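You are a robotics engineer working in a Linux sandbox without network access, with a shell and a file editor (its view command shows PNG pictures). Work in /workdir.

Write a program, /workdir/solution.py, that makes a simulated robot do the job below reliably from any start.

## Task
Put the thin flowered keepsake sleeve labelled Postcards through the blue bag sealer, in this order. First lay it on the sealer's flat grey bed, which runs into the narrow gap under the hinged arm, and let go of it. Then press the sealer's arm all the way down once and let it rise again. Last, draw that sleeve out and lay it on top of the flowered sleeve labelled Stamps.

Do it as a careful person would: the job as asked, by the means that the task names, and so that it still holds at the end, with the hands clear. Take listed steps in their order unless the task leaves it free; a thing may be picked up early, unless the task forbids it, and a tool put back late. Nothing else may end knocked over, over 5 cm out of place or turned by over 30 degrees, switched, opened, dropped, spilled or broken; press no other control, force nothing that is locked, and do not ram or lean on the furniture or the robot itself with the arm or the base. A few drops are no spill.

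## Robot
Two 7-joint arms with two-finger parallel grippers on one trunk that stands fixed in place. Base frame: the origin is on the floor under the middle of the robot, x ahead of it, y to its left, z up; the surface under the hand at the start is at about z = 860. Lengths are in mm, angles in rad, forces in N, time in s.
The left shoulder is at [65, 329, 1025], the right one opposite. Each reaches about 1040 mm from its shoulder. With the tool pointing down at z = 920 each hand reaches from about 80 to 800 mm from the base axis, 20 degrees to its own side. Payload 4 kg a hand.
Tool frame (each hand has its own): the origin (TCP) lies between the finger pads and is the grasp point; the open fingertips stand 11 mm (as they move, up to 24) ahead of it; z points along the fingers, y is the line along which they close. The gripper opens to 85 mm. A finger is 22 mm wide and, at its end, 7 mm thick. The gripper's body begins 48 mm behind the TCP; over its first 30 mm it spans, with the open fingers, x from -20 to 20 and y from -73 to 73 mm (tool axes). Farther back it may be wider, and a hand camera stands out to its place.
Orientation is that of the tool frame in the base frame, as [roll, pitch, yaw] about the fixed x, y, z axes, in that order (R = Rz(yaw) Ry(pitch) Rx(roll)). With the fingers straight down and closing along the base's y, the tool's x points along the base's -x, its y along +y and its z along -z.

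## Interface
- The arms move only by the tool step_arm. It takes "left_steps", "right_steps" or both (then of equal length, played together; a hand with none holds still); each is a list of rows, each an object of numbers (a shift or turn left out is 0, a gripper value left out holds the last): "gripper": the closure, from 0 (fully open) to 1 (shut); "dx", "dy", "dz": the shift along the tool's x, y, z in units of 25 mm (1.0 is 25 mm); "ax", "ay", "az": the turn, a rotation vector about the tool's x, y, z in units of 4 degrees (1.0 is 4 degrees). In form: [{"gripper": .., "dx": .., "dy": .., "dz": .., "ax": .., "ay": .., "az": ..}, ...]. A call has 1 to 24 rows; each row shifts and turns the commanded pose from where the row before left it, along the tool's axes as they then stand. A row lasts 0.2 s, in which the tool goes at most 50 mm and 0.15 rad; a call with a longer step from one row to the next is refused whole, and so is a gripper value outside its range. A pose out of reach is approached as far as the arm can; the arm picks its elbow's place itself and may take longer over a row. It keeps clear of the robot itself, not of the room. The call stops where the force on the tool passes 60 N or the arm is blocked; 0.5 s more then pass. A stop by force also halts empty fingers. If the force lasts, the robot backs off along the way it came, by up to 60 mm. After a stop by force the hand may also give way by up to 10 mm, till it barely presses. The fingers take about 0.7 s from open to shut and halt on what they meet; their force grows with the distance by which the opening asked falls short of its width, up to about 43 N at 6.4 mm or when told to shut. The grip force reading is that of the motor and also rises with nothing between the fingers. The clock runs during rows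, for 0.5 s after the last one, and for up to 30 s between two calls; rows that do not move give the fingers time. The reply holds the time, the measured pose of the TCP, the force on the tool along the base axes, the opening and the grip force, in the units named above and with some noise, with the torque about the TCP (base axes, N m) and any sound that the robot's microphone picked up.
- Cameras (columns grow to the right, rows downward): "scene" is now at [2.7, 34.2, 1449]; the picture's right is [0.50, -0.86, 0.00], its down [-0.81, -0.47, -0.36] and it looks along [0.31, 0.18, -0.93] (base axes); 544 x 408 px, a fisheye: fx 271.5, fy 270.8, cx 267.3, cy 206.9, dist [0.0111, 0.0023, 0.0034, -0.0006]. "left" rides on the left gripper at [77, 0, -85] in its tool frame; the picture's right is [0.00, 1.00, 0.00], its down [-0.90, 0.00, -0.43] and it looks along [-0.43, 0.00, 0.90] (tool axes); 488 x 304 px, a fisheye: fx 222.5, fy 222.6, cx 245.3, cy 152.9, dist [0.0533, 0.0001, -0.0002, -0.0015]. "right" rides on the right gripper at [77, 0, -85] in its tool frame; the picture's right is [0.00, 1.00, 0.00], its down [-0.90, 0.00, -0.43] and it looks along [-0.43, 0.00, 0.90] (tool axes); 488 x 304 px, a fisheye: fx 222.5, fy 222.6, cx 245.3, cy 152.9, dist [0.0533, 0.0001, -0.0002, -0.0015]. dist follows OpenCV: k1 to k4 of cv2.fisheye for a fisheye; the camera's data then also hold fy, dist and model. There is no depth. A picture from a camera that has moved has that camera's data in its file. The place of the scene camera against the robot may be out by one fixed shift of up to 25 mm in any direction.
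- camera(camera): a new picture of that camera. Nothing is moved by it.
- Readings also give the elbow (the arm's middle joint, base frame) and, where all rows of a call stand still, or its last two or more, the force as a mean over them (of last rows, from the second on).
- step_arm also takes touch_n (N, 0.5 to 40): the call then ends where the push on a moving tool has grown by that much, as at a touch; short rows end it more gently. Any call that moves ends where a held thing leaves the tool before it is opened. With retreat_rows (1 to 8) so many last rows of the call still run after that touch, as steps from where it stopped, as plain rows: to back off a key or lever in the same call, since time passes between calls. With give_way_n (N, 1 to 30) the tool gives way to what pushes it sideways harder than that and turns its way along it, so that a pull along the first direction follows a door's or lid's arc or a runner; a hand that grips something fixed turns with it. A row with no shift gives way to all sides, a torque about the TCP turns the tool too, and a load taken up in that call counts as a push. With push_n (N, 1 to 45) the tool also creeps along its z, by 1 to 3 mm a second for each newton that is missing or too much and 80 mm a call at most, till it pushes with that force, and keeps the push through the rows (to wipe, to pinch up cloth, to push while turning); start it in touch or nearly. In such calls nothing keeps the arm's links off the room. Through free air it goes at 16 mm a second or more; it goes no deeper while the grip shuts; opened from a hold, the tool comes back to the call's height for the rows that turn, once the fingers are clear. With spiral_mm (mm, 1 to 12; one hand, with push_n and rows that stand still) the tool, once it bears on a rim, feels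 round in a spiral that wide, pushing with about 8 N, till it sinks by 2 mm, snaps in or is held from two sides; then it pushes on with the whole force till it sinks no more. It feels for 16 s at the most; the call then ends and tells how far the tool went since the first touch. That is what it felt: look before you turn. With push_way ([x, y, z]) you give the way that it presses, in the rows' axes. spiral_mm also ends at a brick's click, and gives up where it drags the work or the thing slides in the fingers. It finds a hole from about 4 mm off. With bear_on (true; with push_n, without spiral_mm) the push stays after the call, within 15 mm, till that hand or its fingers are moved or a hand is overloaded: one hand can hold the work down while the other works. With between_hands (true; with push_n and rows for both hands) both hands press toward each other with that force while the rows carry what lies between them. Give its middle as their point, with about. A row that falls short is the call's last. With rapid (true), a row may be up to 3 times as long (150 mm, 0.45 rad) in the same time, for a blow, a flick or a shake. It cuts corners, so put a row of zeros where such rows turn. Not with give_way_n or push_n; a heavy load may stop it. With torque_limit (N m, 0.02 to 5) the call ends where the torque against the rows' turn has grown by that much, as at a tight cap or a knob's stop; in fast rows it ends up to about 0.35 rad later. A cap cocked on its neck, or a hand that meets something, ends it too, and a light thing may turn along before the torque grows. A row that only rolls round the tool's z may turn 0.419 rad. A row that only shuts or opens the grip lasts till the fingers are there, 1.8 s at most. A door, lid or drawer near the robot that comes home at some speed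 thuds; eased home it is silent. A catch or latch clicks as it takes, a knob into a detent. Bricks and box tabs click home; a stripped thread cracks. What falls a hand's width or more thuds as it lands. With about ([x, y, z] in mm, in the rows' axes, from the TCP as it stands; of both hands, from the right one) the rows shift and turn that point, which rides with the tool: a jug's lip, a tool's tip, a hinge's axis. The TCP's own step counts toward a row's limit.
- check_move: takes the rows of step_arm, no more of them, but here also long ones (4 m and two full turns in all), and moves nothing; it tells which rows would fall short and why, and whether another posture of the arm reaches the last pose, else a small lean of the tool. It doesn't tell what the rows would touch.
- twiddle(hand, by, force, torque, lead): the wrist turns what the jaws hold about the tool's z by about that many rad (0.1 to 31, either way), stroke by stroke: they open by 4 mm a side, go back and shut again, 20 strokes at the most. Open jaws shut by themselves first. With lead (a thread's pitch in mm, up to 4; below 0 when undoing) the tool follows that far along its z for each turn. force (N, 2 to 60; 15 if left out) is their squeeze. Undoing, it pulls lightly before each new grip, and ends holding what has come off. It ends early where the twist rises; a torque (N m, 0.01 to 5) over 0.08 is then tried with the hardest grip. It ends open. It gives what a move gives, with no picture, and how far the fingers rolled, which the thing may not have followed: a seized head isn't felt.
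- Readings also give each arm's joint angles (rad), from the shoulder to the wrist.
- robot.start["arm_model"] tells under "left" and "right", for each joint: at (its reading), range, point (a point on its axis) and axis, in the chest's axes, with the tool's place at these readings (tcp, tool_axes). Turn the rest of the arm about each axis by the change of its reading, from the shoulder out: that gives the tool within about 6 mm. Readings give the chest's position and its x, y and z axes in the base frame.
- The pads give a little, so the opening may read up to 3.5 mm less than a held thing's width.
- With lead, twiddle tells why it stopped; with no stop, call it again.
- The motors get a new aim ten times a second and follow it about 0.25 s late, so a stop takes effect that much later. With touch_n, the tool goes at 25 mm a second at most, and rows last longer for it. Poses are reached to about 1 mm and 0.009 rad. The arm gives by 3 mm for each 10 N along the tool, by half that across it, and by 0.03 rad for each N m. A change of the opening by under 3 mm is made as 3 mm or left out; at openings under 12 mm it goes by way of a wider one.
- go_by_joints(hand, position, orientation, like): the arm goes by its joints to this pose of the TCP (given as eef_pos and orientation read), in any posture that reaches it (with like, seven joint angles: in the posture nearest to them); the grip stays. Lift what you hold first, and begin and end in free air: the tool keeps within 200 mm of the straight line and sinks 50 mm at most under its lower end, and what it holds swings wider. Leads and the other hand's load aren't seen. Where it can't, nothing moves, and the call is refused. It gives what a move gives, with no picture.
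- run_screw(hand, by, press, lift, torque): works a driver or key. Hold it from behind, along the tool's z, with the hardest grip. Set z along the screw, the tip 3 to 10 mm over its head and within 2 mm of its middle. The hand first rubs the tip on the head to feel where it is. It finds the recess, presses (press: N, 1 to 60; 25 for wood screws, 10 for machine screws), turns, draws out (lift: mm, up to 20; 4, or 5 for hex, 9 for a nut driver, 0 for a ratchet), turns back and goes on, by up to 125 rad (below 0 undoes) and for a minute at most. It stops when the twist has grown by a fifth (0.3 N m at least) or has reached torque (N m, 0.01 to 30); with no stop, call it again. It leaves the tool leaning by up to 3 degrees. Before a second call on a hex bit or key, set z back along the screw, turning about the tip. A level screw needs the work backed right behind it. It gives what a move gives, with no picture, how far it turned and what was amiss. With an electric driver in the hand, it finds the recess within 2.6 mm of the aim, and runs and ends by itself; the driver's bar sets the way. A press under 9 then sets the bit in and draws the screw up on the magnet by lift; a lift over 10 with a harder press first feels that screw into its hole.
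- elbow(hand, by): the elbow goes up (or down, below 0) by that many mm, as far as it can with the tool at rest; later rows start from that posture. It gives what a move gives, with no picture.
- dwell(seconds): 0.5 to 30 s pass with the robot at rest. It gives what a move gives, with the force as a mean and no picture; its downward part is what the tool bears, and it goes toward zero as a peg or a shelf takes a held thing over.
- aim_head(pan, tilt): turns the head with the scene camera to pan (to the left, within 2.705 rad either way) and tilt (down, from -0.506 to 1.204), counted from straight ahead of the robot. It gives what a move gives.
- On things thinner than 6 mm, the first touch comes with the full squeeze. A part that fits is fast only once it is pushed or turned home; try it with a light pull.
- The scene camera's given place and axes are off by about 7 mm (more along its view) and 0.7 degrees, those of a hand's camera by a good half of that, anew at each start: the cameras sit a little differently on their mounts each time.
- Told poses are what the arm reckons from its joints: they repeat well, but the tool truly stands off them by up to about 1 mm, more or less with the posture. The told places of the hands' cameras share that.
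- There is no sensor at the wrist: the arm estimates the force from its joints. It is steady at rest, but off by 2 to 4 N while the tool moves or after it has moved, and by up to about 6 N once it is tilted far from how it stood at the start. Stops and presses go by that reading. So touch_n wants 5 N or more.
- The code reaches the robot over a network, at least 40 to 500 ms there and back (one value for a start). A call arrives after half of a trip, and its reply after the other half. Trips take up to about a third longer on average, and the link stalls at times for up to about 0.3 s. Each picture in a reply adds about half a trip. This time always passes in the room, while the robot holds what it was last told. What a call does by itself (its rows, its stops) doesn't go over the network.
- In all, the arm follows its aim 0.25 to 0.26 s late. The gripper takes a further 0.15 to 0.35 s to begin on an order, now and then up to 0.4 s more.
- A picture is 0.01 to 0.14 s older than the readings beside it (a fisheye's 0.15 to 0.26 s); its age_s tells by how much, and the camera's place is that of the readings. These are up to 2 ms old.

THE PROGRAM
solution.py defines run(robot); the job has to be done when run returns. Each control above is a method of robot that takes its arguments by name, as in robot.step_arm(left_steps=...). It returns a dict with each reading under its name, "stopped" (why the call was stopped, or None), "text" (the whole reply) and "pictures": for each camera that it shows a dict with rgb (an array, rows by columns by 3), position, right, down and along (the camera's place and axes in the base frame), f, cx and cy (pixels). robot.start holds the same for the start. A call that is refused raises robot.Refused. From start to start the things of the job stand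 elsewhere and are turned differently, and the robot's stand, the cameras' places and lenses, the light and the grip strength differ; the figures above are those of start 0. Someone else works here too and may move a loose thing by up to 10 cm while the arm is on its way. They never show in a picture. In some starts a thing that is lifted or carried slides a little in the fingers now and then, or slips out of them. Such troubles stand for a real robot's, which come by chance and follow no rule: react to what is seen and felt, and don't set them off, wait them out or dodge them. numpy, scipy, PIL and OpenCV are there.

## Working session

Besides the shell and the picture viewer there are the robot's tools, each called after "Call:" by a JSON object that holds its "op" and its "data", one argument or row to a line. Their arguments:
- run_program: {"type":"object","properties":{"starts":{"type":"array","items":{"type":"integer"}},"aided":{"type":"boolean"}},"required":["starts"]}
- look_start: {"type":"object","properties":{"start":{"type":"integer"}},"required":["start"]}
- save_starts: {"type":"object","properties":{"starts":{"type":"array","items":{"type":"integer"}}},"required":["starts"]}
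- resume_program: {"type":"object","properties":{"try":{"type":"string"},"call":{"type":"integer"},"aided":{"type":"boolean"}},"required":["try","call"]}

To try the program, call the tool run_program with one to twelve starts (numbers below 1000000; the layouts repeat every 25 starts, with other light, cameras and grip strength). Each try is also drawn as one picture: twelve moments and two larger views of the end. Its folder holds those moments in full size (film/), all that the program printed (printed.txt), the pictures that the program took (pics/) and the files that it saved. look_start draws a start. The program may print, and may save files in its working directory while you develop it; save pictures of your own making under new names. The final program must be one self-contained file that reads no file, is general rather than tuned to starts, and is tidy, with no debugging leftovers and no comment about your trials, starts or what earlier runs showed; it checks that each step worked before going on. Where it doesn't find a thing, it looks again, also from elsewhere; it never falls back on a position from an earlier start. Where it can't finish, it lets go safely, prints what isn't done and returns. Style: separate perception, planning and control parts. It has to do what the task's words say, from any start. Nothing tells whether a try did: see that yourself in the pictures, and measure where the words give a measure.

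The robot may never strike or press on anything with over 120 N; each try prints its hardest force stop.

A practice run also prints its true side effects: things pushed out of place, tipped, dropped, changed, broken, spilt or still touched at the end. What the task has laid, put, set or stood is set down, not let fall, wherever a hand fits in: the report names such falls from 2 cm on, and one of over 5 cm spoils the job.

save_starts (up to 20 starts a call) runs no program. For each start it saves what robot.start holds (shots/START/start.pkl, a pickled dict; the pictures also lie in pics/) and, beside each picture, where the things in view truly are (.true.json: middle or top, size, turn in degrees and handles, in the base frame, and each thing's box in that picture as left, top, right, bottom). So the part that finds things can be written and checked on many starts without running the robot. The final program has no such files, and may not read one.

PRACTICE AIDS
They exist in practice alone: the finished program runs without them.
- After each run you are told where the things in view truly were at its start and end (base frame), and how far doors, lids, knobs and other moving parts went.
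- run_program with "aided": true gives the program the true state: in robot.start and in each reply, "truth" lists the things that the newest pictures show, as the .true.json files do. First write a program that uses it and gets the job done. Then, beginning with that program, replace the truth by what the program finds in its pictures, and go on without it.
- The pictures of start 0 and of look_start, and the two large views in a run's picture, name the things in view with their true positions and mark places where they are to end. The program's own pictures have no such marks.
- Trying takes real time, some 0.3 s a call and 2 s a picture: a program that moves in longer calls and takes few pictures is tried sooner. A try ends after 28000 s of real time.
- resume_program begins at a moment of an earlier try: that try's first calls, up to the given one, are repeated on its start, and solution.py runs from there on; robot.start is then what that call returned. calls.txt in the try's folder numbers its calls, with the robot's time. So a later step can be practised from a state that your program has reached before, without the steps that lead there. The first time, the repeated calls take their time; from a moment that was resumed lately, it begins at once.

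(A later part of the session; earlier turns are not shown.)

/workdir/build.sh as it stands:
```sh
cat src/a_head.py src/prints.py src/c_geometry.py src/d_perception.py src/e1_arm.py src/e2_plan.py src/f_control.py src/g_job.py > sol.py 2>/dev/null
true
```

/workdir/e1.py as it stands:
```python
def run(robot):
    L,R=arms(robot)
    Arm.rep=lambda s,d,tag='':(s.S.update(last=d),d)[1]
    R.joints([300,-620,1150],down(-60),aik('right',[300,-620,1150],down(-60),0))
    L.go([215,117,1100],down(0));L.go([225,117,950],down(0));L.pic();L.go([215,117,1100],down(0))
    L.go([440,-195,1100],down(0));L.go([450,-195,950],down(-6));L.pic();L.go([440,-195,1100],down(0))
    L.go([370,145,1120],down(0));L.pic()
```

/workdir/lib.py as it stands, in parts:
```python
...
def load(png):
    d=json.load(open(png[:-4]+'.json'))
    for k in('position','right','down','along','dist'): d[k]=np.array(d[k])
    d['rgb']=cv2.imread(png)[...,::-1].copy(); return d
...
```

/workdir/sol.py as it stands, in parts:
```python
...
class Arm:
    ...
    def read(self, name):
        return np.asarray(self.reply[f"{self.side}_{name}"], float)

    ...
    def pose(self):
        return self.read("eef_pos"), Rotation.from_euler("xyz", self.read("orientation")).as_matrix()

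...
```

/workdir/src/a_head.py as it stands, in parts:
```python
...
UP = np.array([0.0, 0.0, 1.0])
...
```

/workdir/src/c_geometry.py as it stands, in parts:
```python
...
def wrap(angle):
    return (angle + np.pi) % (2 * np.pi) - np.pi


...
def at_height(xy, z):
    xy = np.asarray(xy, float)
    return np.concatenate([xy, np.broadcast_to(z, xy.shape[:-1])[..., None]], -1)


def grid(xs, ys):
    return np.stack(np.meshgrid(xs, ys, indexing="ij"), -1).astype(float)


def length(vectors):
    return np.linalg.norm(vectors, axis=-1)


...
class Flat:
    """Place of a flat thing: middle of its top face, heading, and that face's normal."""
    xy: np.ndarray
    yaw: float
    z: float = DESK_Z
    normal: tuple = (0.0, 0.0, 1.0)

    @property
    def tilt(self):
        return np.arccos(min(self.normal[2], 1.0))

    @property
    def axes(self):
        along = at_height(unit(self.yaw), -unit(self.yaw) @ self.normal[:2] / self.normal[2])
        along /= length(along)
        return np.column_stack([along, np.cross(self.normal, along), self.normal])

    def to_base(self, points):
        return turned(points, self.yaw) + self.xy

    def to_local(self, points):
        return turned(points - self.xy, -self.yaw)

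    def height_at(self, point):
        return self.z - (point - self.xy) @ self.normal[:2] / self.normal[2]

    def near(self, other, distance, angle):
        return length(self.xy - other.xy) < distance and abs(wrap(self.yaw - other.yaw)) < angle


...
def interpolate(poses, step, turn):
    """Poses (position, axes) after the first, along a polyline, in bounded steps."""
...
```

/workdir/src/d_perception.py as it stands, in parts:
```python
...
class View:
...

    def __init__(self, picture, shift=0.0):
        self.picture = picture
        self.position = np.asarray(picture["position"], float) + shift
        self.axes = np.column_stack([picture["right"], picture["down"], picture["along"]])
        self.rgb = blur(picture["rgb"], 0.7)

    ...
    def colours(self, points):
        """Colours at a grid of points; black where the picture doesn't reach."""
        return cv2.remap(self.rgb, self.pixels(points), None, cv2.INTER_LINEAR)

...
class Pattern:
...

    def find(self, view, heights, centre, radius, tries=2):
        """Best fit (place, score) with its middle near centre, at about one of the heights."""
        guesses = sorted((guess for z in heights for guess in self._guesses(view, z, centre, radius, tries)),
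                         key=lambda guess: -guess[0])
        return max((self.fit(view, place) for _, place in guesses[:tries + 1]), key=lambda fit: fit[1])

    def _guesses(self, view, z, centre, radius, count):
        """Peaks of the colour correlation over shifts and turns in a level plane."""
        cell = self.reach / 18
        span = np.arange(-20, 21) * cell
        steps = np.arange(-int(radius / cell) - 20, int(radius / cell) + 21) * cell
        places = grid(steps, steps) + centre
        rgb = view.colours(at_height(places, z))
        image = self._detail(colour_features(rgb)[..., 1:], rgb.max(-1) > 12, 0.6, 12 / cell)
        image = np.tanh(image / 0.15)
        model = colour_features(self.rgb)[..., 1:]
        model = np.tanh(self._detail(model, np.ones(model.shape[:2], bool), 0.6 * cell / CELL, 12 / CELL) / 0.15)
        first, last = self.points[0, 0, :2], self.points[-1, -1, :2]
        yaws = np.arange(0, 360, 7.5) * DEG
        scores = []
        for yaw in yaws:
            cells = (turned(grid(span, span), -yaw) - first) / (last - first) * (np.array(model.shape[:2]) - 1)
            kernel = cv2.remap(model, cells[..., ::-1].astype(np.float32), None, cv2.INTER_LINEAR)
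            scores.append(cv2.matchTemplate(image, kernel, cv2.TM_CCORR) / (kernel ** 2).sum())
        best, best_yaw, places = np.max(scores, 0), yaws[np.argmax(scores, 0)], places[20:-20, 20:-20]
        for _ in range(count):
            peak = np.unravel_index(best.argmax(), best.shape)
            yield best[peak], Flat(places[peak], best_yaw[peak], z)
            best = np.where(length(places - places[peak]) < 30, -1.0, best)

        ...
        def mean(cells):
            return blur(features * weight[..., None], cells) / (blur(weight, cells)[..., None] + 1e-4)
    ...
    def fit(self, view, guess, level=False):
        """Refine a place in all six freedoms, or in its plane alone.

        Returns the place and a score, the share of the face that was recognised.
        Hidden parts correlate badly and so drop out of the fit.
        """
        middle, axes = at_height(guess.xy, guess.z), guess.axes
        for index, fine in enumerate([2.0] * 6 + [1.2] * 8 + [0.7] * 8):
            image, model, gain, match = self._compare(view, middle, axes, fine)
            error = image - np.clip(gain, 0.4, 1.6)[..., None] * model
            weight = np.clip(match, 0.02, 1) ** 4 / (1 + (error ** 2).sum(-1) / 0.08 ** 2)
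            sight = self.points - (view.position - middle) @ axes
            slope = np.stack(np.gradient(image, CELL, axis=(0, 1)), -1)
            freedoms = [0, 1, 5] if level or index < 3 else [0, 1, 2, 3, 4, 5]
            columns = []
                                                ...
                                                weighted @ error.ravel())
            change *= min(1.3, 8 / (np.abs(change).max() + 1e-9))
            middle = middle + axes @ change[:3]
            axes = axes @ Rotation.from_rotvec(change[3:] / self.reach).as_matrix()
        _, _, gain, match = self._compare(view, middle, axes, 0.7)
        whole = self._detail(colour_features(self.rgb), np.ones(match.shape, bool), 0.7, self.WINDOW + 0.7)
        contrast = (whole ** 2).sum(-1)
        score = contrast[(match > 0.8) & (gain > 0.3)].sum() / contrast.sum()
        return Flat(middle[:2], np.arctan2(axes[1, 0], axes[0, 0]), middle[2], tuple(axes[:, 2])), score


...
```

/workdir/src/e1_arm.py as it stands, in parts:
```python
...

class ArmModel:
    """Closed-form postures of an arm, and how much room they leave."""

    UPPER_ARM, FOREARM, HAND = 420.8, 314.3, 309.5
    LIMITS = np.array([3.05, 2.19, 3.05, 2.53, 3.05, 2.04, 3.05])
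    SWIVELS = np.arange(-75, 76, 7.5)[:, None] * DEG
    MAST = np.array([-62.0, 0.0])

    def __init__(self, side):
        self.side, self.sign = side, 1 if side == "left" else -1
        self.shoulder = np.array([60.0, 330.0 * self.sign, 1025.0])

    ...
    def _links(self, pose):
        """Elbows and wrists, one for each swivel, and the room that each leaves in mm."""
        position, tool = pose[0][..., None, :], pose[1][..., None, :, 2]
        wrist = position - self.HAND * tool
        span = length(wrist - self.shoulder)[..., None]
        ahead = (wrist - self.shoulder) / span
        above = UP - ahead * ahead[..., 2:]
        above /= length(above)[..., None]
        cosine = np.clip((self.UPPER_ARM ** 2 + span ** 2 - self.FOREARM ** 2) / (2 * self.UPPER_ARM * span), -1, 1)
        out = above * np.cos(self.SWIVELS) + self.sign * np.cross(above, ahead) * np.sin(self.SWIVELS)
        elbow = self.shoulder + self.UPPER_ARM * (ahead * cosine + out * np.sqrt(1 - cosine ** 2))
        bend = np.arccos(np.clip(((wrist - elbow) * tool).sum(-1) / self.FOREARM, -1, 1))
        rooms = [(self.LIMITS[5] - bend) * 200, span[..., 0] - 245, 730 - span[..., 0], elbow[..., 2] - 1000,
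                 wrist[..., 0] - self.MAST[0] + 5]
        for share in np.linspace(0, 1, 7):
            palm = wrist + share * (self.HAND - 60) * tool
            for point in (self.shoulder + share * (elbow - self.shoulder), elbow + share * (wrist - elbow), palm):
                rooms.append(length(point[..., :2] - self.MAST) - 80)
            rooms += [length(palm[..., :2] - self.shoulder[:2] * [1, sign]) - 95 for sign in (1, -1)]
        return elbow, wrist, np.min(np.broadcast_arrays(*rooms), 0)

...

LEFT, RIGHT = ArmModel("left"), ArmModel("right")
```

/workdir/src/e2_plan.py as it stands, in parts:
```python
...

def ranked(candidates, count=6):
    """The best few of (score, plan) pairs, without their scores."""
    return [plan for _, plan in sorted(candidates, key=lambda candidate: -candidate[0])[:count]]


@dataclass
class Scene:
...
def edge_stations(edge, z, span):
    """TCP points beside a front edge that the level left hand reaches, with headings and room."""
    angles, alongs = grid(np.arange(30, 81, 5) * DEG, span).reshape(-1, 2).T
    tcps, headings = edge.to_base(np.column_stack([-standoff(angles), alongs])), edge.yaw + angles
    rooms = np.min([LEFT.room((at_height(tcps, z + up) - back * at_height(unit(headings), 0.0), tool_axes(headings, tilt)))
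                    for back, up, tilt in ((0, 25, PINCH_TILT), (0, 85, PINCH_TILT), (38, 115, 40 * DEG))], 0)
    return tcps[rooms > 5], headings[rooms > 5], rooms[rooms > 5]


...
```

```bash
cd /workdir && cat x1.py && cat x6.py && cat t_plan.py && cat t_fit.py | head -60
```

```text
np.set_printoptions(precision=1,suppress=True,linewidth=170)
def aik(hand,p,R,psi):
    sg=1 if hand=='left' else -1
    S=np.array([60,330.*sg,1025]);a,b=420.8,314.3
    W=np.array(p)-309.5*R[:,2];d=np.linalg.norm(W-S);u=(W-S)/d
    n0=np.array([0,0,1.])-u*u[2];n0/=np.linalg.norm(n0);n1=np.cross(n0,u)*sg
    A=np.arccos((a*a+d*d-b*b)/(2*a*d));psi=np.radians(psi)
    z=u*np.cos(A)+(n0*np.cos(psi)+n1*np.sin(psi))*np.sin(A);f=(W-S-a*z)/b
    y=np.cross(z,f);y/=np.linalg.norm(y)
    e1=Rotation.from_matrix(np.c_[np.cross(y,z),y,z]).as_euler('ZYZ')
    e2=Rotation.from_matrix(np.c_[np.cross(y,f),y,f].T@R@np.diag([-1.,-1,1])).as_euler('ZYZ')
    return np.r_[e1,np.arccos(z@f),e2]*[-sg,1,sg,1,sg,1,sg]
def V(*a): return np.array(a,float)
def truth(robot,tag=''):
    T=robot.camera(camera='scene')['truth']
    S=[t for t in T if t['name']=='keepsake sleeve']
    print('TRUTH',tag,[(t['centre'],t['yaw']+90,t['tilt']) for t in S],[(t['centre'],t['yaw']) for t in T if t['name']=='bag sealer'],[t['now'] for t in T if t['name']=='bag sealer arm'])
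    S.sort(key=lambda t:-t['centre'][1])
    return [Flat(V(*t['centre'][:2]),(t['yaw']+90)*DEG,t['foot_top_z'][1]) for t in S]
def show(a,tag): print(tag,a.reply['time_s'],a.read('eef_pos'),a.aim[0],'F',a.read('wrist_force'),'w',a.read('gripper_width'),np.round(a.read('joint angles'),2).tolist(),a.reply['stopped'],a.reply.get('heard'))
def sw(a,p,R,psi=0):
    q=ArmModel(a.side).postures((p,R),a.read('joint angles'))[0];print('like',np.round(q,2).tolist());a.swing((p,R),q);show(a,'swing')
def touch(a,xy,z,R):
    tip=at_height(xy,z)-TIP*R[:,2]
    a.move((tip+100*UP,R));a.move((tip+10*UP,R));print(a.feel((tip-8*UP,R),5));show(a,'touch');a.move(a.shifted(-2.5*UP));show(a,'pressed')
def slide(a,xy,z,d):
    touch(a,xy,z,pointing_down());a.move(a.shifted(at_height(d,0)),step=10);show(a,'slid');a.move(a.shifted(100*UP))
def lay_path(middle,z,heading,depth,inset,th1,side=1,n=18):
    u=at_height(unit(heading),0);far=at_height(middle,z)+depth/2*u
    P=[];W=[]
    for t in np.linspace(0,1,n+1):
        th=th1+t*30*DEG;phi=th1+t*(np.arcsin(8/depth)-th1);w=3+42*t**.7;d=(1-t)*(TIP+inset)
        R=tool_axes(heading,th,side);up=np.sin(th)*u+np.cos(th)*UP
        near=far+depth*(np.sin(phi)*UP-np.cos(phi)*u)
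        P.append((near+(d-TIP+13*(w/85)**2)*R[:,2]+w/2*up,R));W.append(w)
    return P,W
def run(robot):
    L,R=Arm(robot,'left'),Arm(robot,'right')
    S=Flat(V(487,-171),0.)
    h=-55*DEG
    P,W=lay_path(S.xy,863,h,130,13,30*DEG)
    L.move(L.shifted(V(-40,0,130)),(V(340,-60,1100),tool_axes(-70*DEG,30*DEG)),(at_height(P[0][0][:2],1100),P[0][1]),step=25)
    L.move((P[0][0]+3*UP,P[0][1]),step=15);show(L,'start');truth(robot)
    for k in (1,7,13):
        L.play(P[k:k+6],W[k:k+6]);show(L,'lay');truth(robot)
    L.move(L.shifted(-20*at_height(unit(h),0)),step=5);show(L,'back');truth(robot)
    L.move(L.shifted(150*UP));truth(robot)
import warnings,time;warnings.simplefilter('ignore')
from sol import *
import lib
np.set_printoptions(precision=0,suppress=True)
def scene_of(s):
    T=lib.truth(s);S=sorted([t for t in T if t['name']=='keepsake sleeve'],key=lambda t:-t['centre'][1])
    sealer=Flat(np.array([t for t in T if t['name']=='bag sealer bed'][0]['top'][:2])+[70,0],0.,910.)
    F=[Flat(np.array(t['centre'][:2]),(t['yaw']+90)*DEG,863.) for t in S]
    return Scene(Flat(np.array([sealer.xy[0]-310,100.]),0.),sealer,F[1],F[0])
if __name__=='__main__':
  for s in range(25):
    sc=scene_of(s);t0=time.time()
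    pl=plan_desk_overhang(sc)
    if pl is None: print(s,'no station',sc.sleeve.yaw/DEG);continue
    route=plan_route(sc,pl.xy);sl=plan_slide(sc,route)
    sc.sleeve=pl;G=desk_grasps(sc,pl,desk_stations(sc));g=ranked(G)[0]
    B=plan_bed_places(sc,g)
    o=f'{s} E{sc.edge.xy[0]:.0f} yaw{wrap(pl.yaw)/DEG:.0f} at{pl.xy} d{sc.depth(pl.xy):.0f} via{route[1]} tip{sl[0][0][0][:2] if sl else None} pull{pull_back(sc,pl):.0f} spot{g.spot} h{wrap(g.angle+pl.yaw)/DEG:.0f} tcp{pl.to_base(g.spot)} sc{max(a for a,_ in G):.0f}'
    if B: o+=f' | bed{sc.sealer.to_local(B[0].xy)} h{wrap(g.angle+B[0].yaw)/DEG:.0f}'
    t1=time.time()
    sc.sleeve=sc.bed_place(SEATED,0.);y=plan_drawn_yaw(sc);g=square_grasp(sc,y)
    Ls=plan_layings(sc,g,g.approach(plan_bed_overhang(sc,y))[-1])
    if Ls:
        l=Ls[0];z=l.lower[0][1][:,2]
        o+=f' | yaw{y/DEG:.0f} n{len(Ls)} h{np.arctan2(z[1],z[0])/DEG:.0f} t{-np.arcsin(z[2])/DEG:.0f} ask{l.askew:.0f} z{l.carry[0][0][2]-910:.0f}'
    print(o,f'{t1-t0:.1f}s {time.time()-t1:.1f}s')
  sc=scene_of(6)
  for y in (-100,-90,-70,-50,-45,-20,-8,45,100):
    sc.sleeve=sc.bed_place(TURNING,y*DEG);p=plan_turn(sc,np.clip(-y,-50,50)*DEG)
    print(y,None if p is None else (length(p[0][0][0]-p[1][0][0]).round(),p[0][0][0],p[0][-1][0]))
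import warnings,re,itertools;warnings.simplefilter('ignore')
from sol import *
D=[]
for l in open('runs/012_start7/printed.txt'):
    w=l.split()
    if len(w)==2 and w[0].isdigit(): x,z=map(float,w)
    elif len(w)==13 and w[0].isdigit():
        for h,r in zip((40,50,60,70,80,90),w[2::2]): D.append((x,float(w[0]),z,h,r))
m=LEFT
F=[]
for x,y,z,h,r in D:
    u=at_height(unit(h*DEG),0);tcp=np.array([x,y,z]);ax=tool_axes(h*DEG,6*DEG)
    P=[(tcp-35*u+70*UP,tool_axes(h*DEG,40*DEG)),(tcp-35*u,tool_axes(h*DEG,25*DEG)),(tcp,ax),(tcp+(65 if z<900 else 15)*UP,ax)]
    f=[]
    for p in P:
        e,w,_=m._links(p);t=p[1][:,2];S=m.shoulder
        sh=np.linspace(0,1,9)[:,None,None]
        up,fo,pa=S+sh*(e-S),e+sh*(w-e),(w+sh*250*t)+0*e
        d=lambda q,c:length(q[...,:2]-c).min(0)
        f.append([(2.04-np.arccos(((w-e)*t).sum(-1)/314.3))*200,d(up,m.MAST),d(fo,m.MAST),d(pa,m.MAST),np.minimum(d(pa,[60,-330]),d(fo,[60,-330])),np.minimum(length(fo-[-10,0,1480]).min(0),length(up-[-10,0,1480]).min(0))])
    F.append(f)
F=np.array(F);ok=np.array([d[4]=='ok' for d in D])
res=[]
for a,b,c,e,g,q in itertools.product((60,80,100,120),(70,80,90,100,110,120,130),(70,90,110),(95,110,125,140),(0,130,160,190,220),(0,-10)):
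    room=(F-np.array([q,a,b,c,e,g])[:,None]).min(2).max(2).min(1)
    t=room[~ok].max();res.append(((room[ok]>t).sum(),t,q,a,b,c,e,g))
res.sort(reverse=True);print(ok.sum(),res[:8])
_,t,q,a,b,c,e,g=res[0];room=(F-np.array([q,a,b,c,e,g])[:,None]).min(2).max(2).min(1)
for i in range(0,72,6): print(D[i][:2],' '.join(f'{room[j]:4.0f} {D[j][4]:4s}' for j in range(i,i+6)))
```

```bash
cd /workdir && cat x4.py x5.py | head -120; ls runs; cat lib.py | head -40
```

```text
def touch(a,xy,z,R,depth=4.5):
    tip=at_height(xy,z)-TIP*R[:,2]
    a.move((tip+100*UP,R));a.move((tip+12*UP,R));print(a.feel((tip-8*UP,R),5));a.move(a.shifted(-depth*UP));show(a,'pressed')
def run(robot):
    L,R=Arm(robot,'left'),Arm(robot,'right')
    E,B=200,145
    P=truth(robot)[0]
    slide(L,P.xy+V(15,0),913,V(E+310-128,B)-P.xy)
    P=truth(robot)[0]
    turn=wrap(0-P.yaw)
    lean=lambda x,y:Rotation.from_rotvec([-y*DEG,x*DEG,0]).as_matrix()
    Rl=lean(-12,16)@pointing_down(35*DEG);Rr=lean(-12,-16)@pointing_down(0)
    a=P.yaw+135*DEG+np.linspace(0,turn,21)
    tl,tr=P.xy+76*unit(a),P.xy-76*unit(a)
    L.move(L.shifted(50*UP))
    touch(L,tl[0],916,Rl)
    R.move((at_height(tr[0]-V(0,100),1150),Rr),step=45);touch(R,tr[0],916,Rr)
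    for k in (0,10):
        move_together({L:[L.shifted(at_height(t-tl[k],0)) for t in tl[k+1:k+11]],R:[R.shifted(at_height(t-tr[k],0)) for t in tr[k+1:k+11]]})
        show(L,'turned');show(R,'turned');truth(robot)
    R.move(R.shifted(200*UP-V(0,50,0)));L.move(L.shifted(200*UP))
    truth(robot)
def run(robot):
    L,R=Arm(robot,'left'),Arm(robot,'right')
    E,B=200,145
    R.move((V(330,-560,1150),pointing_down(-80*DEG)),step=45)
    L.move((V(350,145,1120),pointing_down(0)))
    P=truth(robot)[0]
    slide(L,P.xy+V(-50,0),913,V(E+310-72,B+40)-P.xy)
    P=truth(robot)[0]
    D=pointing_down(20*DEG)
    L.move(L.shifted(90*UP),(V(E+310,B+92,1120),D),(V(E+310,B+92,1062),D))
    print(L.feel((V(E+310,B+92,1035),D),5));show(L,'handle')
    L.move((V(E+310,B+104,985),D),step=6,slack=40);show(L,'down')
    for i in range(8):
        L.move(L.shifted(-3*UP),slack=40);show(L,'p')
        if i==7:truth(robot)
    L.move((V(E+310,B+92,1060),D),(V(E+310,B+92,1120),D),step=10);show(L,'up');P=truth(robot)[0]
    L.move((at_height(P.xy+V(-50,0),1120),D))
    slide(L,P.xy+V(-50,0),913,V(E+310-140,B)-P.xy)
    P=truth(robot)[0]
    slide(L,P.xy+V(0,-25),913,V(E+310-140,B+125-22)-P.xy)
    P=truth(robot)[0]
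    h=P.yaw-90*DEG;u=at_height(unit(h),0)
    tcp=at_height(P.to_base(V(0,52)),930)
    L.move(L.shifted(100*UP));L.grip(56)
    sw(L,tcp-38*u+170*UP,tool_axes(h,50*DEG))
    L.move((tcp-38*u+90*UP,tool_axes(h,40*DEG)),(tcp-38*u,tool_axes(h,25*DEG)),step=15);show(L,'before')
    print(L.feel((tcp,tool_axes(h,6*DEG)),10,5));show(L,'at')
    L.grip(42,28,14,0,0,0,0);show(L,'shut');truth(robot)
    L.move((tcp+45*UP,tool_axes(h,21*DEG)),step=12);show(L,'lifted');truth(robot)
    S=truth(robot)[1]
    h2=-79*DEG;u2=at_height(unit(h2),0)
    far=at_height(S.xy,863+4)+65*u2
    t2=far-117*tool_axes(h2,22*DEG)[:,2]
    L.move((V(370,-60,975),tool_axes(-95*DEG,21*DEG)),(at_height(t2[:2],975),tool_axes(h2,22*DEG)),step=15);show(L,'above');truth(robot)
003_start6
004_start6
005_start6
006_start6
007_start21
008_start21
009_start6
010_start6
011_start15
012_start7
013_start6
014_start6
015_start6
016_start6
017_start6
import numpy as np, cv2, pickle, json
from scipy.spatial.transform import Rotation as Rot
def project(pic,P):
    P=np.asarray(P,float)-pic['position']
    x,y,z=P@pic['right'],P@pic['down'],P@pic['along']
    r=np.hypot(x,y)+1e-9; th=np.arctan2(r,z); k=pic['dist']; t2=th*th
    d=th*(1+t2*(k[0]+t2*(k[1]+t2*(k[2]+t2*k[3]))))
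    return np.stack([pic['cx']+pic['f']*d*x/r,pic['cy']+pic['fy']*d*y/r],-1)
def ray(pic,uv):
    uv=np.asarray(uv,float)
    x=(uv[...,0]-pic['cx'])/pic['f'];y=(uv[...,1]-pic['cy'])/pic['fy']
    d=np.hypot(x,y)+1e-12;th=d.copy();k=pic['dist']
    for _ in range(20):
        t2=th*th; th=d/(1+t2*(k[0]+t2*(k[1]+t2*(k[2]+t2*k[3]))))
    s=np.sin(th)/d
    return (x*s)[...,None]*np.array(pic['right'])+(y*s)[...,None]*np.array(pic['down'])+np.cos(th)[...,None]*np.array(pic['along'])
def hit(pic,uv,z):
    r=ray(pic,uv);p=np.array(pic['position'])
    return p+r*((z-p[2])/r[...,2])[...,None]
def ortho(pic,z,x0,x1,y0,y1,s=1.0):
    xs=np.arange(x1,x0,-s);ys=np.arange(y1,y0,-s)
    X,Y=np.meshgrid(xs,ys,indexing='ij')
    uv=project(pic,np.stack([X,Y,np.full_like(X,z)],-1).astype(float)).astype(np.float32)
    return cv2.remap(pic['rgb'],uv[...,0],uv[...,1],cv2.INTER_CUBIC)
def grid(im,x0,x1,y0,y1,s,step=50):
    im=im.copy()
    for x in range(int(np.ceil(x0/step))*step,x1,step):
        r=int(round((x1-x)/s)); im[min(r,im.shape[0]-1),::4]=(0,255,0); cv2.putText(im,str(x),(2,r-2),0,0.4,(255,255,0))
    for y in range(int(np.ceil(y0/step))*step,y1,step):
        c=int(round((y1-y)/s)); im[::4,min(c,im.shape[1]-1)]=(0,255,0); cv2.putText(im,str(y),(c+2,12),0,0.4,(255,255,0))
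    return im
def load(png):
    d=json.load(open(png[:-4]+'.json'))
    for k in('position','right','down','along','dist'): d[k]=np.array(d[k])
    d['rgb']=cv2.imread(png)[...,::-1].copy(); return d
def truth(s):
    T={}
    for c in ['scene','left','right']:
        for t in json.load(open(f'shots/{s}/pics/000_{c}.true.json'))['things']:
            T[(t['name'],tuple(t.get('centre',t.get('top'))))]=t
```

View /workdir/start0/pics/000_scene.png

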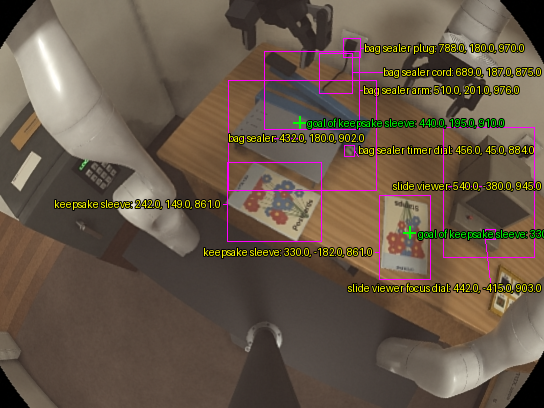

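```bash
cd /workdir && grep -rh "fall short" runs/*/printed.txt | head -3 | cut -c1-700; grep -n "check_move" -r keep x*.py e1.py | head -5; python - <<'E'
import pickle,numpy as np
np.set_printoptions(precision=2,suppress=True)
for s in range(0,25,3):
    d=pickle.load(open(f'shots/{s}/start.pkl','rb'))
    print(s,d['left_eef_pos'],d['left_orientation'],d['right_eef_pos'],d['right_orientation'],d['head pan, tilt'])
print([k for k in d])
E
cat runs/015_start6/printed.txt | cut -c1-200 | head -30; cat runs/017_start6/printed.txt | cut -c1-200 | head
```

```text
CHK 60 0 1 {'stopped': None, 'text': "left hand would fall short: row 2, 3 (row 2: the arm would meet the robot's body; short by 18.0 mm and 0.105 rad; another posture of the arm reaches the last pose)", 'left hand would fall short': "row 2, 3 (row 2: the arm would meet the robot's body; short by 18.0 mm and 0.105 rad; another posture of the arm reaches the last pose)", 'pictures': {}}
CHK 60 0 -1 {'stopped': None, 'text': "left hand would fall short: row 2, 3 (row 2: the arm would meet the robot's body; short by 18.0 mm and 0.105 rad; another posture of the arm reaches the last pose)", 'left hand would fall short': "row 2, 3 (row 2: the arm would meet the robot's body; short by 18.0 mm and 0.105 rad; another posture of the arm reaches the last pose)", 'pictures': {}}
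CHK 50 5 1 {'stopped': None, 'text': "left hand would fall short: row 2, 3, 4, 5 (row 2: the arm would meet the robot's body; short by 45.0 mm and 0.227 rad; another posture of the arm reaches the last pose)", 'left hand would fall short': "row 2, 3, 4, 5 (row 2: the arm would meet the robot's body; short by 45.0 mm and 0.227 rad; another posture of the arm reaches the last pose)", 'pictures': {}}
x3.py:2:    d=robot.check_move(**{a.side+'_steps':a.rows(poses)});t=d.get(a.side+' hand would fall short')
0 [319.1, 198.9, 1210.7] [-3.138, 0.001, 3.141] [456.6, -51.7, 1145.3] [3.142, 0.0, -3.14] [0.527, 1.201]
3 [346.9, 146.1, 1225.1] [-3.14, 0.002, 3.141] [433.3, -153.4, 1145.5] [3.141, 0.0, 3.14] [-0.354, 1.201]
6 [334.6, 172.1, 1212.8] [-3.142, 0.0, 3.141] [357.1, -117.3, 1145.3] [3.142, 0.0, -3.141] [0.145, 1.201]
9 [299.0, 229.3, 1239.8] [-3.141, 0.0, -3.138] [373.6, -43.3, 1254.6] [3.141, 0.0, 3.142] [0.091, 1.164]
12 [398.8, 369.1, 1145.6] [-3.141, 0.001, 3.142] [369.8, -70.8, 1145.7] [3.142, 0.002, 3.14] [0.499, 0.831]
15 [300.8, 225.0, 1219.0] [-3.142, 0.0, 3.14] [363.8, -96.0, 1145.4] [-3.142, 0.0, -3.141] [0.213, 1.049]
18 [428.7, 395.4, 1145.4] [-3.142, 0.002, 3.141] [374.4, -42.0, 1145.9] [3.141, 0.002, -3.14] [0.333, 1.143]
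21 [334.0, 173.3, 1184.9] [3.141, 0.0, 3.142] [368.2, -79.4, 1144.9] [-3.141, -0.002, 3.14] [-0.297, 1.141]
24 [279.2, 252.0, 1255.3] [3.141, 0.0, -3.141] [370.5, -63.3, 1144.8] [-3.141, -0.002, 3.141] [0.428, 1.201]
['stopped', 'text', 'time_s', 'left_eef_pos', 'left_orientation', 'left_wrist_force', 'left_ft_torque', 'left_gripper_width', 'left_finger_force', 'left_joint angles', 'left_elbow', 'right_eef_pos', 'right_orientation', 'right_wrist_force', 'right_ft_torque', 'right_gripper_width', 'right_finger_force', 'right_joint angles', 'right_elbow', 'chest position', 'chest axes', 'head pan, tilt', 'pictures', 'arm_model']
TRUTH  [([374.0, 159.0, 911.0], -13.0, 0), ([487.0, -171.0, 861.0], 101.0, 0)] [([433.0, 130.0, 902.0], -90.0)] [-0.0]
True
touch 124.9 [323.6 159.3 936.8] [323.6 159.3 936.8] F [1.9 0.  1.3] w 0.0 [0.47, 0.16, -0.11, 2.07, 0.02, 0.91, 2.54] stopped in row 8 (left hand): the force on the tool changed by as much as was aske
pressed 125.9 [323.6 159.3 936.8] [323.6 159.3 934.3] F [1.1 0.5 5.2] w 0.0 [0.47, 0.16, -0.11, 2.07, 0.02, 0.91, 2.54] None None
slid 128.1 [384.1 145.5 936.6] [384.6 145.3 934.3] F [-1.3 -2.1  7. ] w 0.0 [0.43, 0.29, -0.1, 1.91, 0.03, 0.95, 2.59] None None
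TRUTH  [([434.0, 145.0, 911.0], -13.0, 0), ([487.0, -171.0, 861.0], 101.0, 0)] [([433.0, 130.0, 902.0], -90.0)] [-0.0]
True
handle 135.7 [ 510.4  237.3 1052.5] [ 510.4  237.3 1052.5] F [0.6 0.4 2.4] w 0.0 [0.23, 0.36, 0.04, 1.39, -0.02, 1.39, 2.62] stopped in row 9 (left hand): the force on the tool changed by as much as w
down 138.8 [510.  251.1 995.4] [510. 249. 985.] F [-3.7  5.2 20.8] w 0.0 [0.2, 0.39, 0.04, 1.54, -0.01, 1.2, 2.63] None None
p 139.9 [510.1 251.4 992.9] [510. 249. 982.] F [-4.1  6.7 21. ] w 0.0 [0.2, 0.39, 0.04, 1.54, -0.01, 1.2, 2.63] None None
p 140.9 [509.9 251.9 989.8] [510. 249. 979.] F [-4.7  7.3 21.6] w 0.0 [0.2, 0.39, 0.04, 1.55, -0.01, 1.19, 2.63] None None
TRUTH  [([434.0, 145.0, 911.0], -13.0, 0), ([487.0, -171.0, 861.0], 101.0, 0)] [([433.0, 130.0, 902.0], -90.0)] [13.6]
p 142.4 [510.2 251.9 988.4] [510. 249. 976.] F [-4.8  7.  23.1] w 0.0 [0.2, 0.39, 0.04, 1.55, -0.01, 1.18, 2.63] None None
p 143.4 [510.2 252.  988.3] [510. 249. 973.] F [-6.2  7.1 29.3] w 0.0 [0.2, 0.39, 0.04, 1.55, -0.01, 1.18, 2.63] None None
TRUTH  [([435.0, 145.0, 911.0], -13.0, 0), ([487.0, -171.0, 861.0], 101.0, 0)] [([433.0, 130.0, 902.0], -90.0)] [13.9]
p 144.9 [510.2 251.9 988.2] [510. 249. 970.] F [-6.9  8.6 32.7] w 0.0 [0.2, 0.39, 0.04, 1.56, -0.01, 1.18, 2.63] None None
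p 145.9 [510.2 252.  988.1] [510. 249. 967.] F [-8.1  7.5 38. ] w 0.0 [0.2, 0.39, 0.04, 1.56, -0.01, 1.18, 2.63] None None
TRUTH  [([435.0, 145.0, 911.0], -13.0, 0), ([487.0, -171.0, 861.0], 101.0, 0)] [([433.0, 130.0, 903.0], -90.0)] [13.9]
p 147.3 [510.2 252.  988. ] [510. 249. 964.] F [-9.4  9.1 43.2] w 0.0 [0.2, 0.39, 0.04, 1.56, -0.01, 1.18, 2.63] None None
p 148.3 [510.2 252.  987.9] [510. 249. 961.] F [-10.5   9.5  48.4] w 0.0 [0.2, 0.39, 0.03, 1.56, -0.01, 1.18, 2.63] None None
TRUTH  [([435.0, 145.0, 911.0], -13.0, 0), ([487.0, -171.0, 861.0], 101.0, 0)] [([433.0, 130.0, 903.0], -90.0)] [14.0]
Traceback (most recent call last):
  File "solution.py", line 585, in run
    L.move(L.shifted(-3*UP),slack=30);show(L,'p')
    ~~~~~~^^^^^^^^^^^^^^^^^^^^^^^^^^^
  File "solution.py", line 514, in move
start 208.6 [ 466.4 -141.7  926. ] [ 466.6 -141.9  925.8] F [ 3.9  1.4 -0.5] w 2.8 [0.91, 0.6, 0.18, 2.15, -2.79, 0.69, 1.31] None None
TRUTH  [([495.0, -181.0, 898.0], 35.0, 30), ([487.0, -171.0, 861.0], 101.0, 0)] [([433.0, 130.0, 902.0], -90.0)] [-0.0]
lay 211.2 [ 459.3 -131.8  918. ] [ 459.6 -131.8  917.6] F [ 4.9 -0.2  0.6] w 22.8 [0.86, 0.53, 0.1, 2.07, -2.65, 0.37, 1.19] None None
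TRUTH  [([490.0, -176.0, 887.0], 34.0, 21), ([487.0, -171.0, 861.0], 101.0, 0)] [([433.0, 130.0, 902.0], -90.0)] [-0.0]
lay 213.6 [ 456.3 -125.7  910.4] [ 455.5 -126.1  909.2] F [3.9 1.3 0.5] w 34.8 [0.66, 0.53, -0.2, 1.94, -2.48, 0.01, 1.07] None None
TRUTH  [([493.0, -180.0, 866.0], 35.0, 2), ([487.0, -171.0, 861.0], 101.0, 0)] [([433.0, 130.0, 902.0], -90.0)] [-0.0]
lay 216.1 [ 454.5 -126.4  900.9] [ 455.2 -125.6  899.9] F [ 1.8 -0.1 -0.4] w 43.5 [0.5, 0.61, -0.49, 1.76, -2.52, -0.36, 1.16] None None
TRUTH  [([493.0, -179.0, 864.0], 35.0, 0), ([487.0, -171.0, 861.0], 101.0, 0)] [([433.0, 130.0, 902.0], -90.0)] [-0.0]
back 218.3 [ 443.2 -108.7  900.2] [ 443.7 -109.2  899.9] F [ 1.2  1.6 -0.1] w 43.5 [0.49, 0.57, -0.46, 1.83, -2.56, -0.32, 1.19] None None
TRUTH  [([493.0, -179.0, 864.0], 35.0, 0), ([487.0, -171.0, 861.0], 101.0, 0)] [([433.0, 130.0, 902.0], -90.0)] [-0.0]
```

```bash
cd /workdir && mkdir -p keep/v0 && cp src/*.py keep/v0/ && python - <<'E'
import re
def sub(path, old, new, count=1):
    s=open(path).read()
    assert old in s, (path, old)
    open(path,'w').write(s.replace(old,new,count))

# geometry
sub('src/c_geometry.py','''    @property
    def tilt(self):''','''    @classmethod
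    def of(cls, middle, axes):
        return cls(middle[:2], np.arctan2(axes[1, 0], axes[0, 0]), middle[2], tuple(axes[:, 2]))

    @property
    def middle(self):
        return at_height(self.xy, self.z)

    @property
    def tilt(self):''')

# perception
p='src/d_perception.py'
sub(p,'''    def __init__(self, picture, shift=0.0):
        self.picture = picture
        self.position = np.asarray(picture["position"], float) + shift
        self.axes = np.column_stack([picture["right"], picture["down"], picture["along"]])
''','''    def __init__(self, picture, shift=(0, 0, 0)):
        self.picture = picture
        self.axes = np.column_stack([picture["right"], picture["down"], picture["along"]])
        self.position = picture["position"] + self.axes @ shift
''')
sub(p,'''    def find(self, view, heights, centre, radius, tries=2):
        """Best fit (place, score) with its middle near centre, at about one of the heights."""
        guesses = sorted((guess for z in heights for guess in self._guesses(view, z, centre, radius, tries)),
                         key=lambda guess: -guess[0])
        return max((self.fit(view, place) for _, place in guesses[:tries + 1]), key=lambda fit: fit[1])

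    def _guesses(self, view, z, centre, radius, count):
        """Peaks of the colour correlation over shifts and turns in a level plane."""
''','''    def find(self, view, planes, radius, tries=2):
        """Best fit (place, score) in about one of these planes, within radius of its middle."""
        guesses = sorted((guess for plane in planes for guess in self._guesses(view, plane, radius, tries)),
                         key=lambda guess: -guess[0])
        return max((self.fit(view, place) for _, place in guesses[:tries + 1]), key=lambda fit: fit[1])

    def _guesses(self, view, plane, radius, count):
        """Peaks of the colour correlation over shifts and turns in a plane."""
''')
sub(p,'''        places = grid(steps, steps) + centre
        rgb = view.colours(at_height(places, z))
''','''        places = plane.middle + grid(steps, steps) @ plane.axes[:, :2].T
        rgb = view.colours(places)
''')
sub(p,'''            yield best[peak], Flat(places[peak], best_yaw[peak], z)
''','''            axes = plane.axes @ Rotation.from_rotvec(best_yaw[peak] * UP).as_matrix()
            yield best[peak], Flat.of(places[peak], axes)
''')
sub(p,"middle, axes = at_height(guess.xy, guess.z), guess.axes","middle, axes = guess.middle, guess.axes")
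sub(p,"return Flat(middle[:2], np.arctan2(axes[1, 0], axes[0, 0]), middle[2], tuple(axes[:, 2])), score","return Flat.of(middle, axes), score")

# arm model
p='src/e1_arm.py'
s=open(p).read()
a=s.index('        rooms = [(self.LIMITS[5] - bend)'); b=s.index('LEFT, RIGHT =')
s=s[:a]+'''        rooms = [(self.LIMITS[5] - bend) * 200 + 3, span[..., 0] - 245, 730 - span[..., 0],
                 elbow[..., 2] - 1000, wrist[..., 0] - self.MAST[0] + 5]
        for share in np.linspace(0, 1, 7):
            upper, fore = self.shoulder + share * (elbow - self.shoulder), elbow + share * (wrist - elbow)
            palm = wrist + share * (self.HAND - 60) * tool
            for point, radius in ((upper, 107), (fore, 127), (palm, 117)):
                rooms.append(length(point[..., :2] - self.MAST) - radius)
            rooms += [length(palm[..., :2] - self.shoulder[:2] * [1, sign]) - 102 for sign in (1, -1)]
        return elbow, wrist, np.min(np.broadcast_arrays(*rooms), 0)

    def room(self, pose):
        """Room of the best posture; poses may come as arrays."""
        return self._links(pose)[2].max(-1)

    def _joints(self, pose):
        """Joint angles for each way to flip shoulder and wrist, and for each swivel."""
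        elbows, wrist, _ = self._links(pose)
        upper, fore = (elbows - self.shoulder) / self.UPPER_ARM, (wrist - elbows) / self.FOREARM
        hinge = np.cross(upper, fore)
        hinge /= length(hinge)[:, None]
        upper_axes, fore_axes = (np.stack([np.cross(hinge, link), hinge, link], -1) for link in (upper, fore))
        shoulder = Rotation.from_matrix(upper_axes).as_euler("ZYZ") * [-self.sign, 1, self.sign]
        hand = fore_axes.swapaxes(1, 2) @ (pose[1] * [-1, -1, 1])
        wrist = Rotation.from_matrix(hand).as_euler("ZYZ") * [self.sign, 1, self.sign]
        elbow = np.arccos(np.clip((upper * fore).sum(-1), -1, 1))

        def flips(angles):
            return angles, wrap(angles * [1, -1, 1] + [np.pi, 0, np.pi])
        return np.array([np.column_stack([first, elbow, last]) for first in flips(shoulder) for last in flips(wrist)])

    def postures(self, path, now):
        """Joint angles at the start of a path, best first: roomy all along it, and near the present ones."""
        path = path[:1] + interpolate(path, 60, 0.25)
        joints = np.unwrap([self._joints(pose) for pose in path], axis=0)
        rooms = np.minimum((self.LIMITS - np.abs(joints)).min(-1) * 200, self._links(path[0])[2])
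        scores = np.minimum(rooms[0], 60) + np.minimum(rooms, 30).mean(0) - 6 * np.abs(joints[0] - now).sum(-1)
        return ranked((score.max(), angles[score.argmax()]) for score, angles in zip(scores, joints[0]))


'''+s[b:]
open(p,'w').write(s)
p='src/e2_plan.py'
sub(p,'''def ranked(candidates, count=6):
    """The best few of (score, plan) pairs, without their scores."""
    return [plan for _, plan in sorted(candidates, key=lambda candidate: -candidate[0])[:count]]


''','')
sub('src/e1_arm.py','class ArmModel:','''def ranked(candidates, count=6):
    """The best few of (score, plan) pairs, without their scores."""
    return [plan for _, plan in sorted(candidates, key=lambda candidate: -candidate[0])[:count]]


class ArmModel:''')
sub(p,'''    return tcps[rooms > 5], headings[rooms > 5], rooms[rooms > 5]''','''    return tcps[rooms > 0], headings[rooms > 0], rooms[rooms > 0]''')
E
sh build.sh; python t_plan.py | head -25
```

```text
0 E200 yaw91 at[226. 220.] d26 via[226. 199.] tip[270. 149.] pull0 spot[-74.  52.] h70 tcp[175. 145.] sc74 | bed[-157.    3.] h50 | yaw0 n12 h-70 t33 ask1 z70 0.5s 3.0s
1 E150 yaw-90 at[182. 280.] d32 via[182. 268.] tip[199.  68.] pull0 spot[ 80. -53.] h80 tcp[129. 200.] sc71 | bed[-147.   60.] h55 | yaw0 n12 h-80 t42 ask2 z90 0.4s 3.0s
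2 E150 yaw-90 at[182. 280.] d32 via[182. 267.] tip[199. 117.] pull0 spot[ 80. -53.] h80 tcp[129. 200.] sc71 | bed[-150.   67.] h60 | yaw0 n12 h-80 t24 ask1 z70 0.4s 4.3s
3 E150 yaw-83 at[172. 190.] d22 via[172. 186.] tip[214.  99.] pull0 spot[ 74. -52.] h80 tcp[129. 110.] sc51 | bed[-156.   64.] h55 | yaw0 n12 h-105 t33 ask1 z70 0.4s 3.8s
4 E200 yaw81 at[226. 290.] d26 via[226. 151.] tip[262. 168.] pull0 spot[-82.  37.] h75 tcp[177. 215.] sc74 | bed[-154.   27.] h50 | yaw0 n12 h-120 t24 ask20 z70 0.5s 4.6s
5 E150 yaw-90 at[182. 280.] d32 via[182. 267.] tip[199. 117.] pull0 spot[ 80. -53.] h80 tcp[129. 200.] sc71 | bed[-150.   67.] h60 | yaw270 n12 h-55 t33 ask12 z90 0.4s 3.8s
6 E200 yaw-90 at[226. 220.] d26 via[226. 217.] tip[268. 117.] pull0 spot[ 75. -51.] h70 tcp[175. 145.] sc74 | bed[-157.   33.] h50 | yaw0 n12 h-30 t24 ask41 z145 0.4s 4.4s
7 E200 yaw-90 at[226. 220.] d26 via[226. 217.] tip[268. 117.] pull0 spot[ 75. -51.] h70 tcp[175. 145.] sc74 | bed[-157.   33.] h50 | yaw0 n12 h-65 t24 ask0 z70 0.5s 3.0s
8 E150 yaw-90 at[182. 280.] d32 via[182. 267.] tip[199. 117.] pull0 spot[ 80. -53.] h80 tcp[129. 200.] sc71 | bed[-150.   67.] h60 | yaw0 n12 h-85 t24 ask0 z70 0.5s 4.4s
9 E150 yaw-88 at[176. 200.] d26 via[176. 126.] tip[201.  57.] pull0 spot[ 73. -51.] h75 tcp[127. 125.] sc60 | bed[-161.   30.] h60 | yaw0 n12 h-65 t42 ask1 z70 0.4s 2.3s
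10 E200 yaw-90 at[226. 220.] d26 via[226. 217.] tip[268. 117.] pull0 spot[ 75. -51.] h70 tcp[175. 145.] sc74 | bed[-157.   33.] h50 | yaw0 n12 h-50 t24 ask32 z70 0.4s 2.5s
11 E200 yaw-90 at[226. 220.] d26 via[226. 217.] tip[268. 117.] pull0 spot[ 75. -51.] h70 tcp[175. 145.] sc74 | bed[-157.   33.] h50 | yaw0 n12 h-40 t42 ask4 z70 0.4s 2.6s
12 E200 yaw-90 at[226. 220.] d26 via[226. 217.] tip[268. 167.] pull0 spot[ 75. -51.] h70 tcp[175. 145.] sc74 | bed[-165.   -5.] h60 | yaw0 n12 h-110 t33 ask2 z70 0.4s 3.4s
13 E200 yaw-90 at[226. 220.] d26 via[226. 217.] tip[268. 167.] pull0 spot[ 75. -51.] h70 tcp[175. 145.] sc74 | bed[-165.   -5.] h60 | yaw0 n12 h-35 t24 ask21 z145 0.4s 4.1s
14 E150 yaw-90 at[182. 280.] d32 via[182. 268.] tip[199. 168.] pull0 spot[ 80. -53.] h80 tcp[129. 200.] sc71 | bed[-150.   27.] h60 | yaw0 n12 h-85 t33 ask26 z70 0.5s 4.6s
15 E250 yaw85 at[276. 290.] d26 via[276. 157.] tip[316. 150.] pull0 spot[-79.  45.] h65 tcp[224. 215.] sc74 | bed[-153.   -4.] h40 | yaw90 n12 h-10 t24 ask2 z145 0.5s 3.7s
16 E200 yaw-84 at[224. 230.] d24 via[235. 195.] tip[259. 123.] pull0 spot[ 75. -53.] h80 tcp[179. 150.] sc71 | bed[-151.   27.] h50 | yaw0 n12 h0 t24 ask26 z70 0.4s 2.4s
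17 E150 yaw-90 at[182. 280.] d32 via[182. 267.] tip[199. 117.] pull0 spot[ 80. -53.] h80 tcp[129. 200.] sc71 | bed[-150.   67.] h60 | yaw0 n12 h-20 t24 ask15 z70 0.4s 2.4s
18 E150 yaw-90 at[182. 280.] d32 via[182. 267.] tip[199. 167.] pull0 spot[ 80. -53.] h80 tcp[129. 200.] sc71 | bed[-150.   27.] h60 | yaw0 n12 h-50 t42 ask11 z90 0.4s 2.3s
19 E200 yaw95 at[224. 230.] d24 via[224. 224.] tip[257. 187.] pull0 spot[-76.  52.] h80 tcp[179. 150.] sc74 | bed[-151.   27.] h50 | yaw0 n12 h-45 t24 ask2 z145 0.5s 4.6s
20 E200 yaw-89 at[226. 220.] d26 via[226. 207.] tip[270. 157.] pull0 spot[ 74. -52.] h70 tcp[175. 145.] sc74 | bed[-157.   33.] h50 | yaw0 n12 h-95 t33 ask1 z70 0.4s 4.4s
21 E150 yaw-90 at[182. 280.] d32 via[182. 267.] tip[199. 117.] pull0 spot[ 80. -53.] h80 tcp[129. 200.] sc71 | bed[-150.   67.] h60 | yaw0 n12 h-30 t24 ask24 z145 0.4s 3.9s
22 E150 yaw-83 at[172. 190.] d22 via[172. 169.] tip[221. 107.] pull0 spot[ 74. -52.] h80 tcp[129. 110.] sc51 | bed[-160.   60.] h60 | yaw0 n12 h-15 t33 ask26 z70 0.4s 2.7s
23 E150 yaw-90 at[182. 280.] d32 via[182. 267.] tip[199. 117.] pull0 spot[ 80. -53.] h80 tcp[129. 200.] sc71 | bed[-150.   67.] h60 | yaw0 n12 h10 t33 ask6 z90 0.4s 2.4s
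24 E200 yaw-90 at[226. 220.] d26 via[226. 217.] tip[268. 167.] pull0 spot[ 75. -51.] h70 tcp[175. 145.] sc74 | bed[-165.   -5.] h60 | yaw270 n12 h-60 t33 ask2 z90 0.4s 4.5s
```

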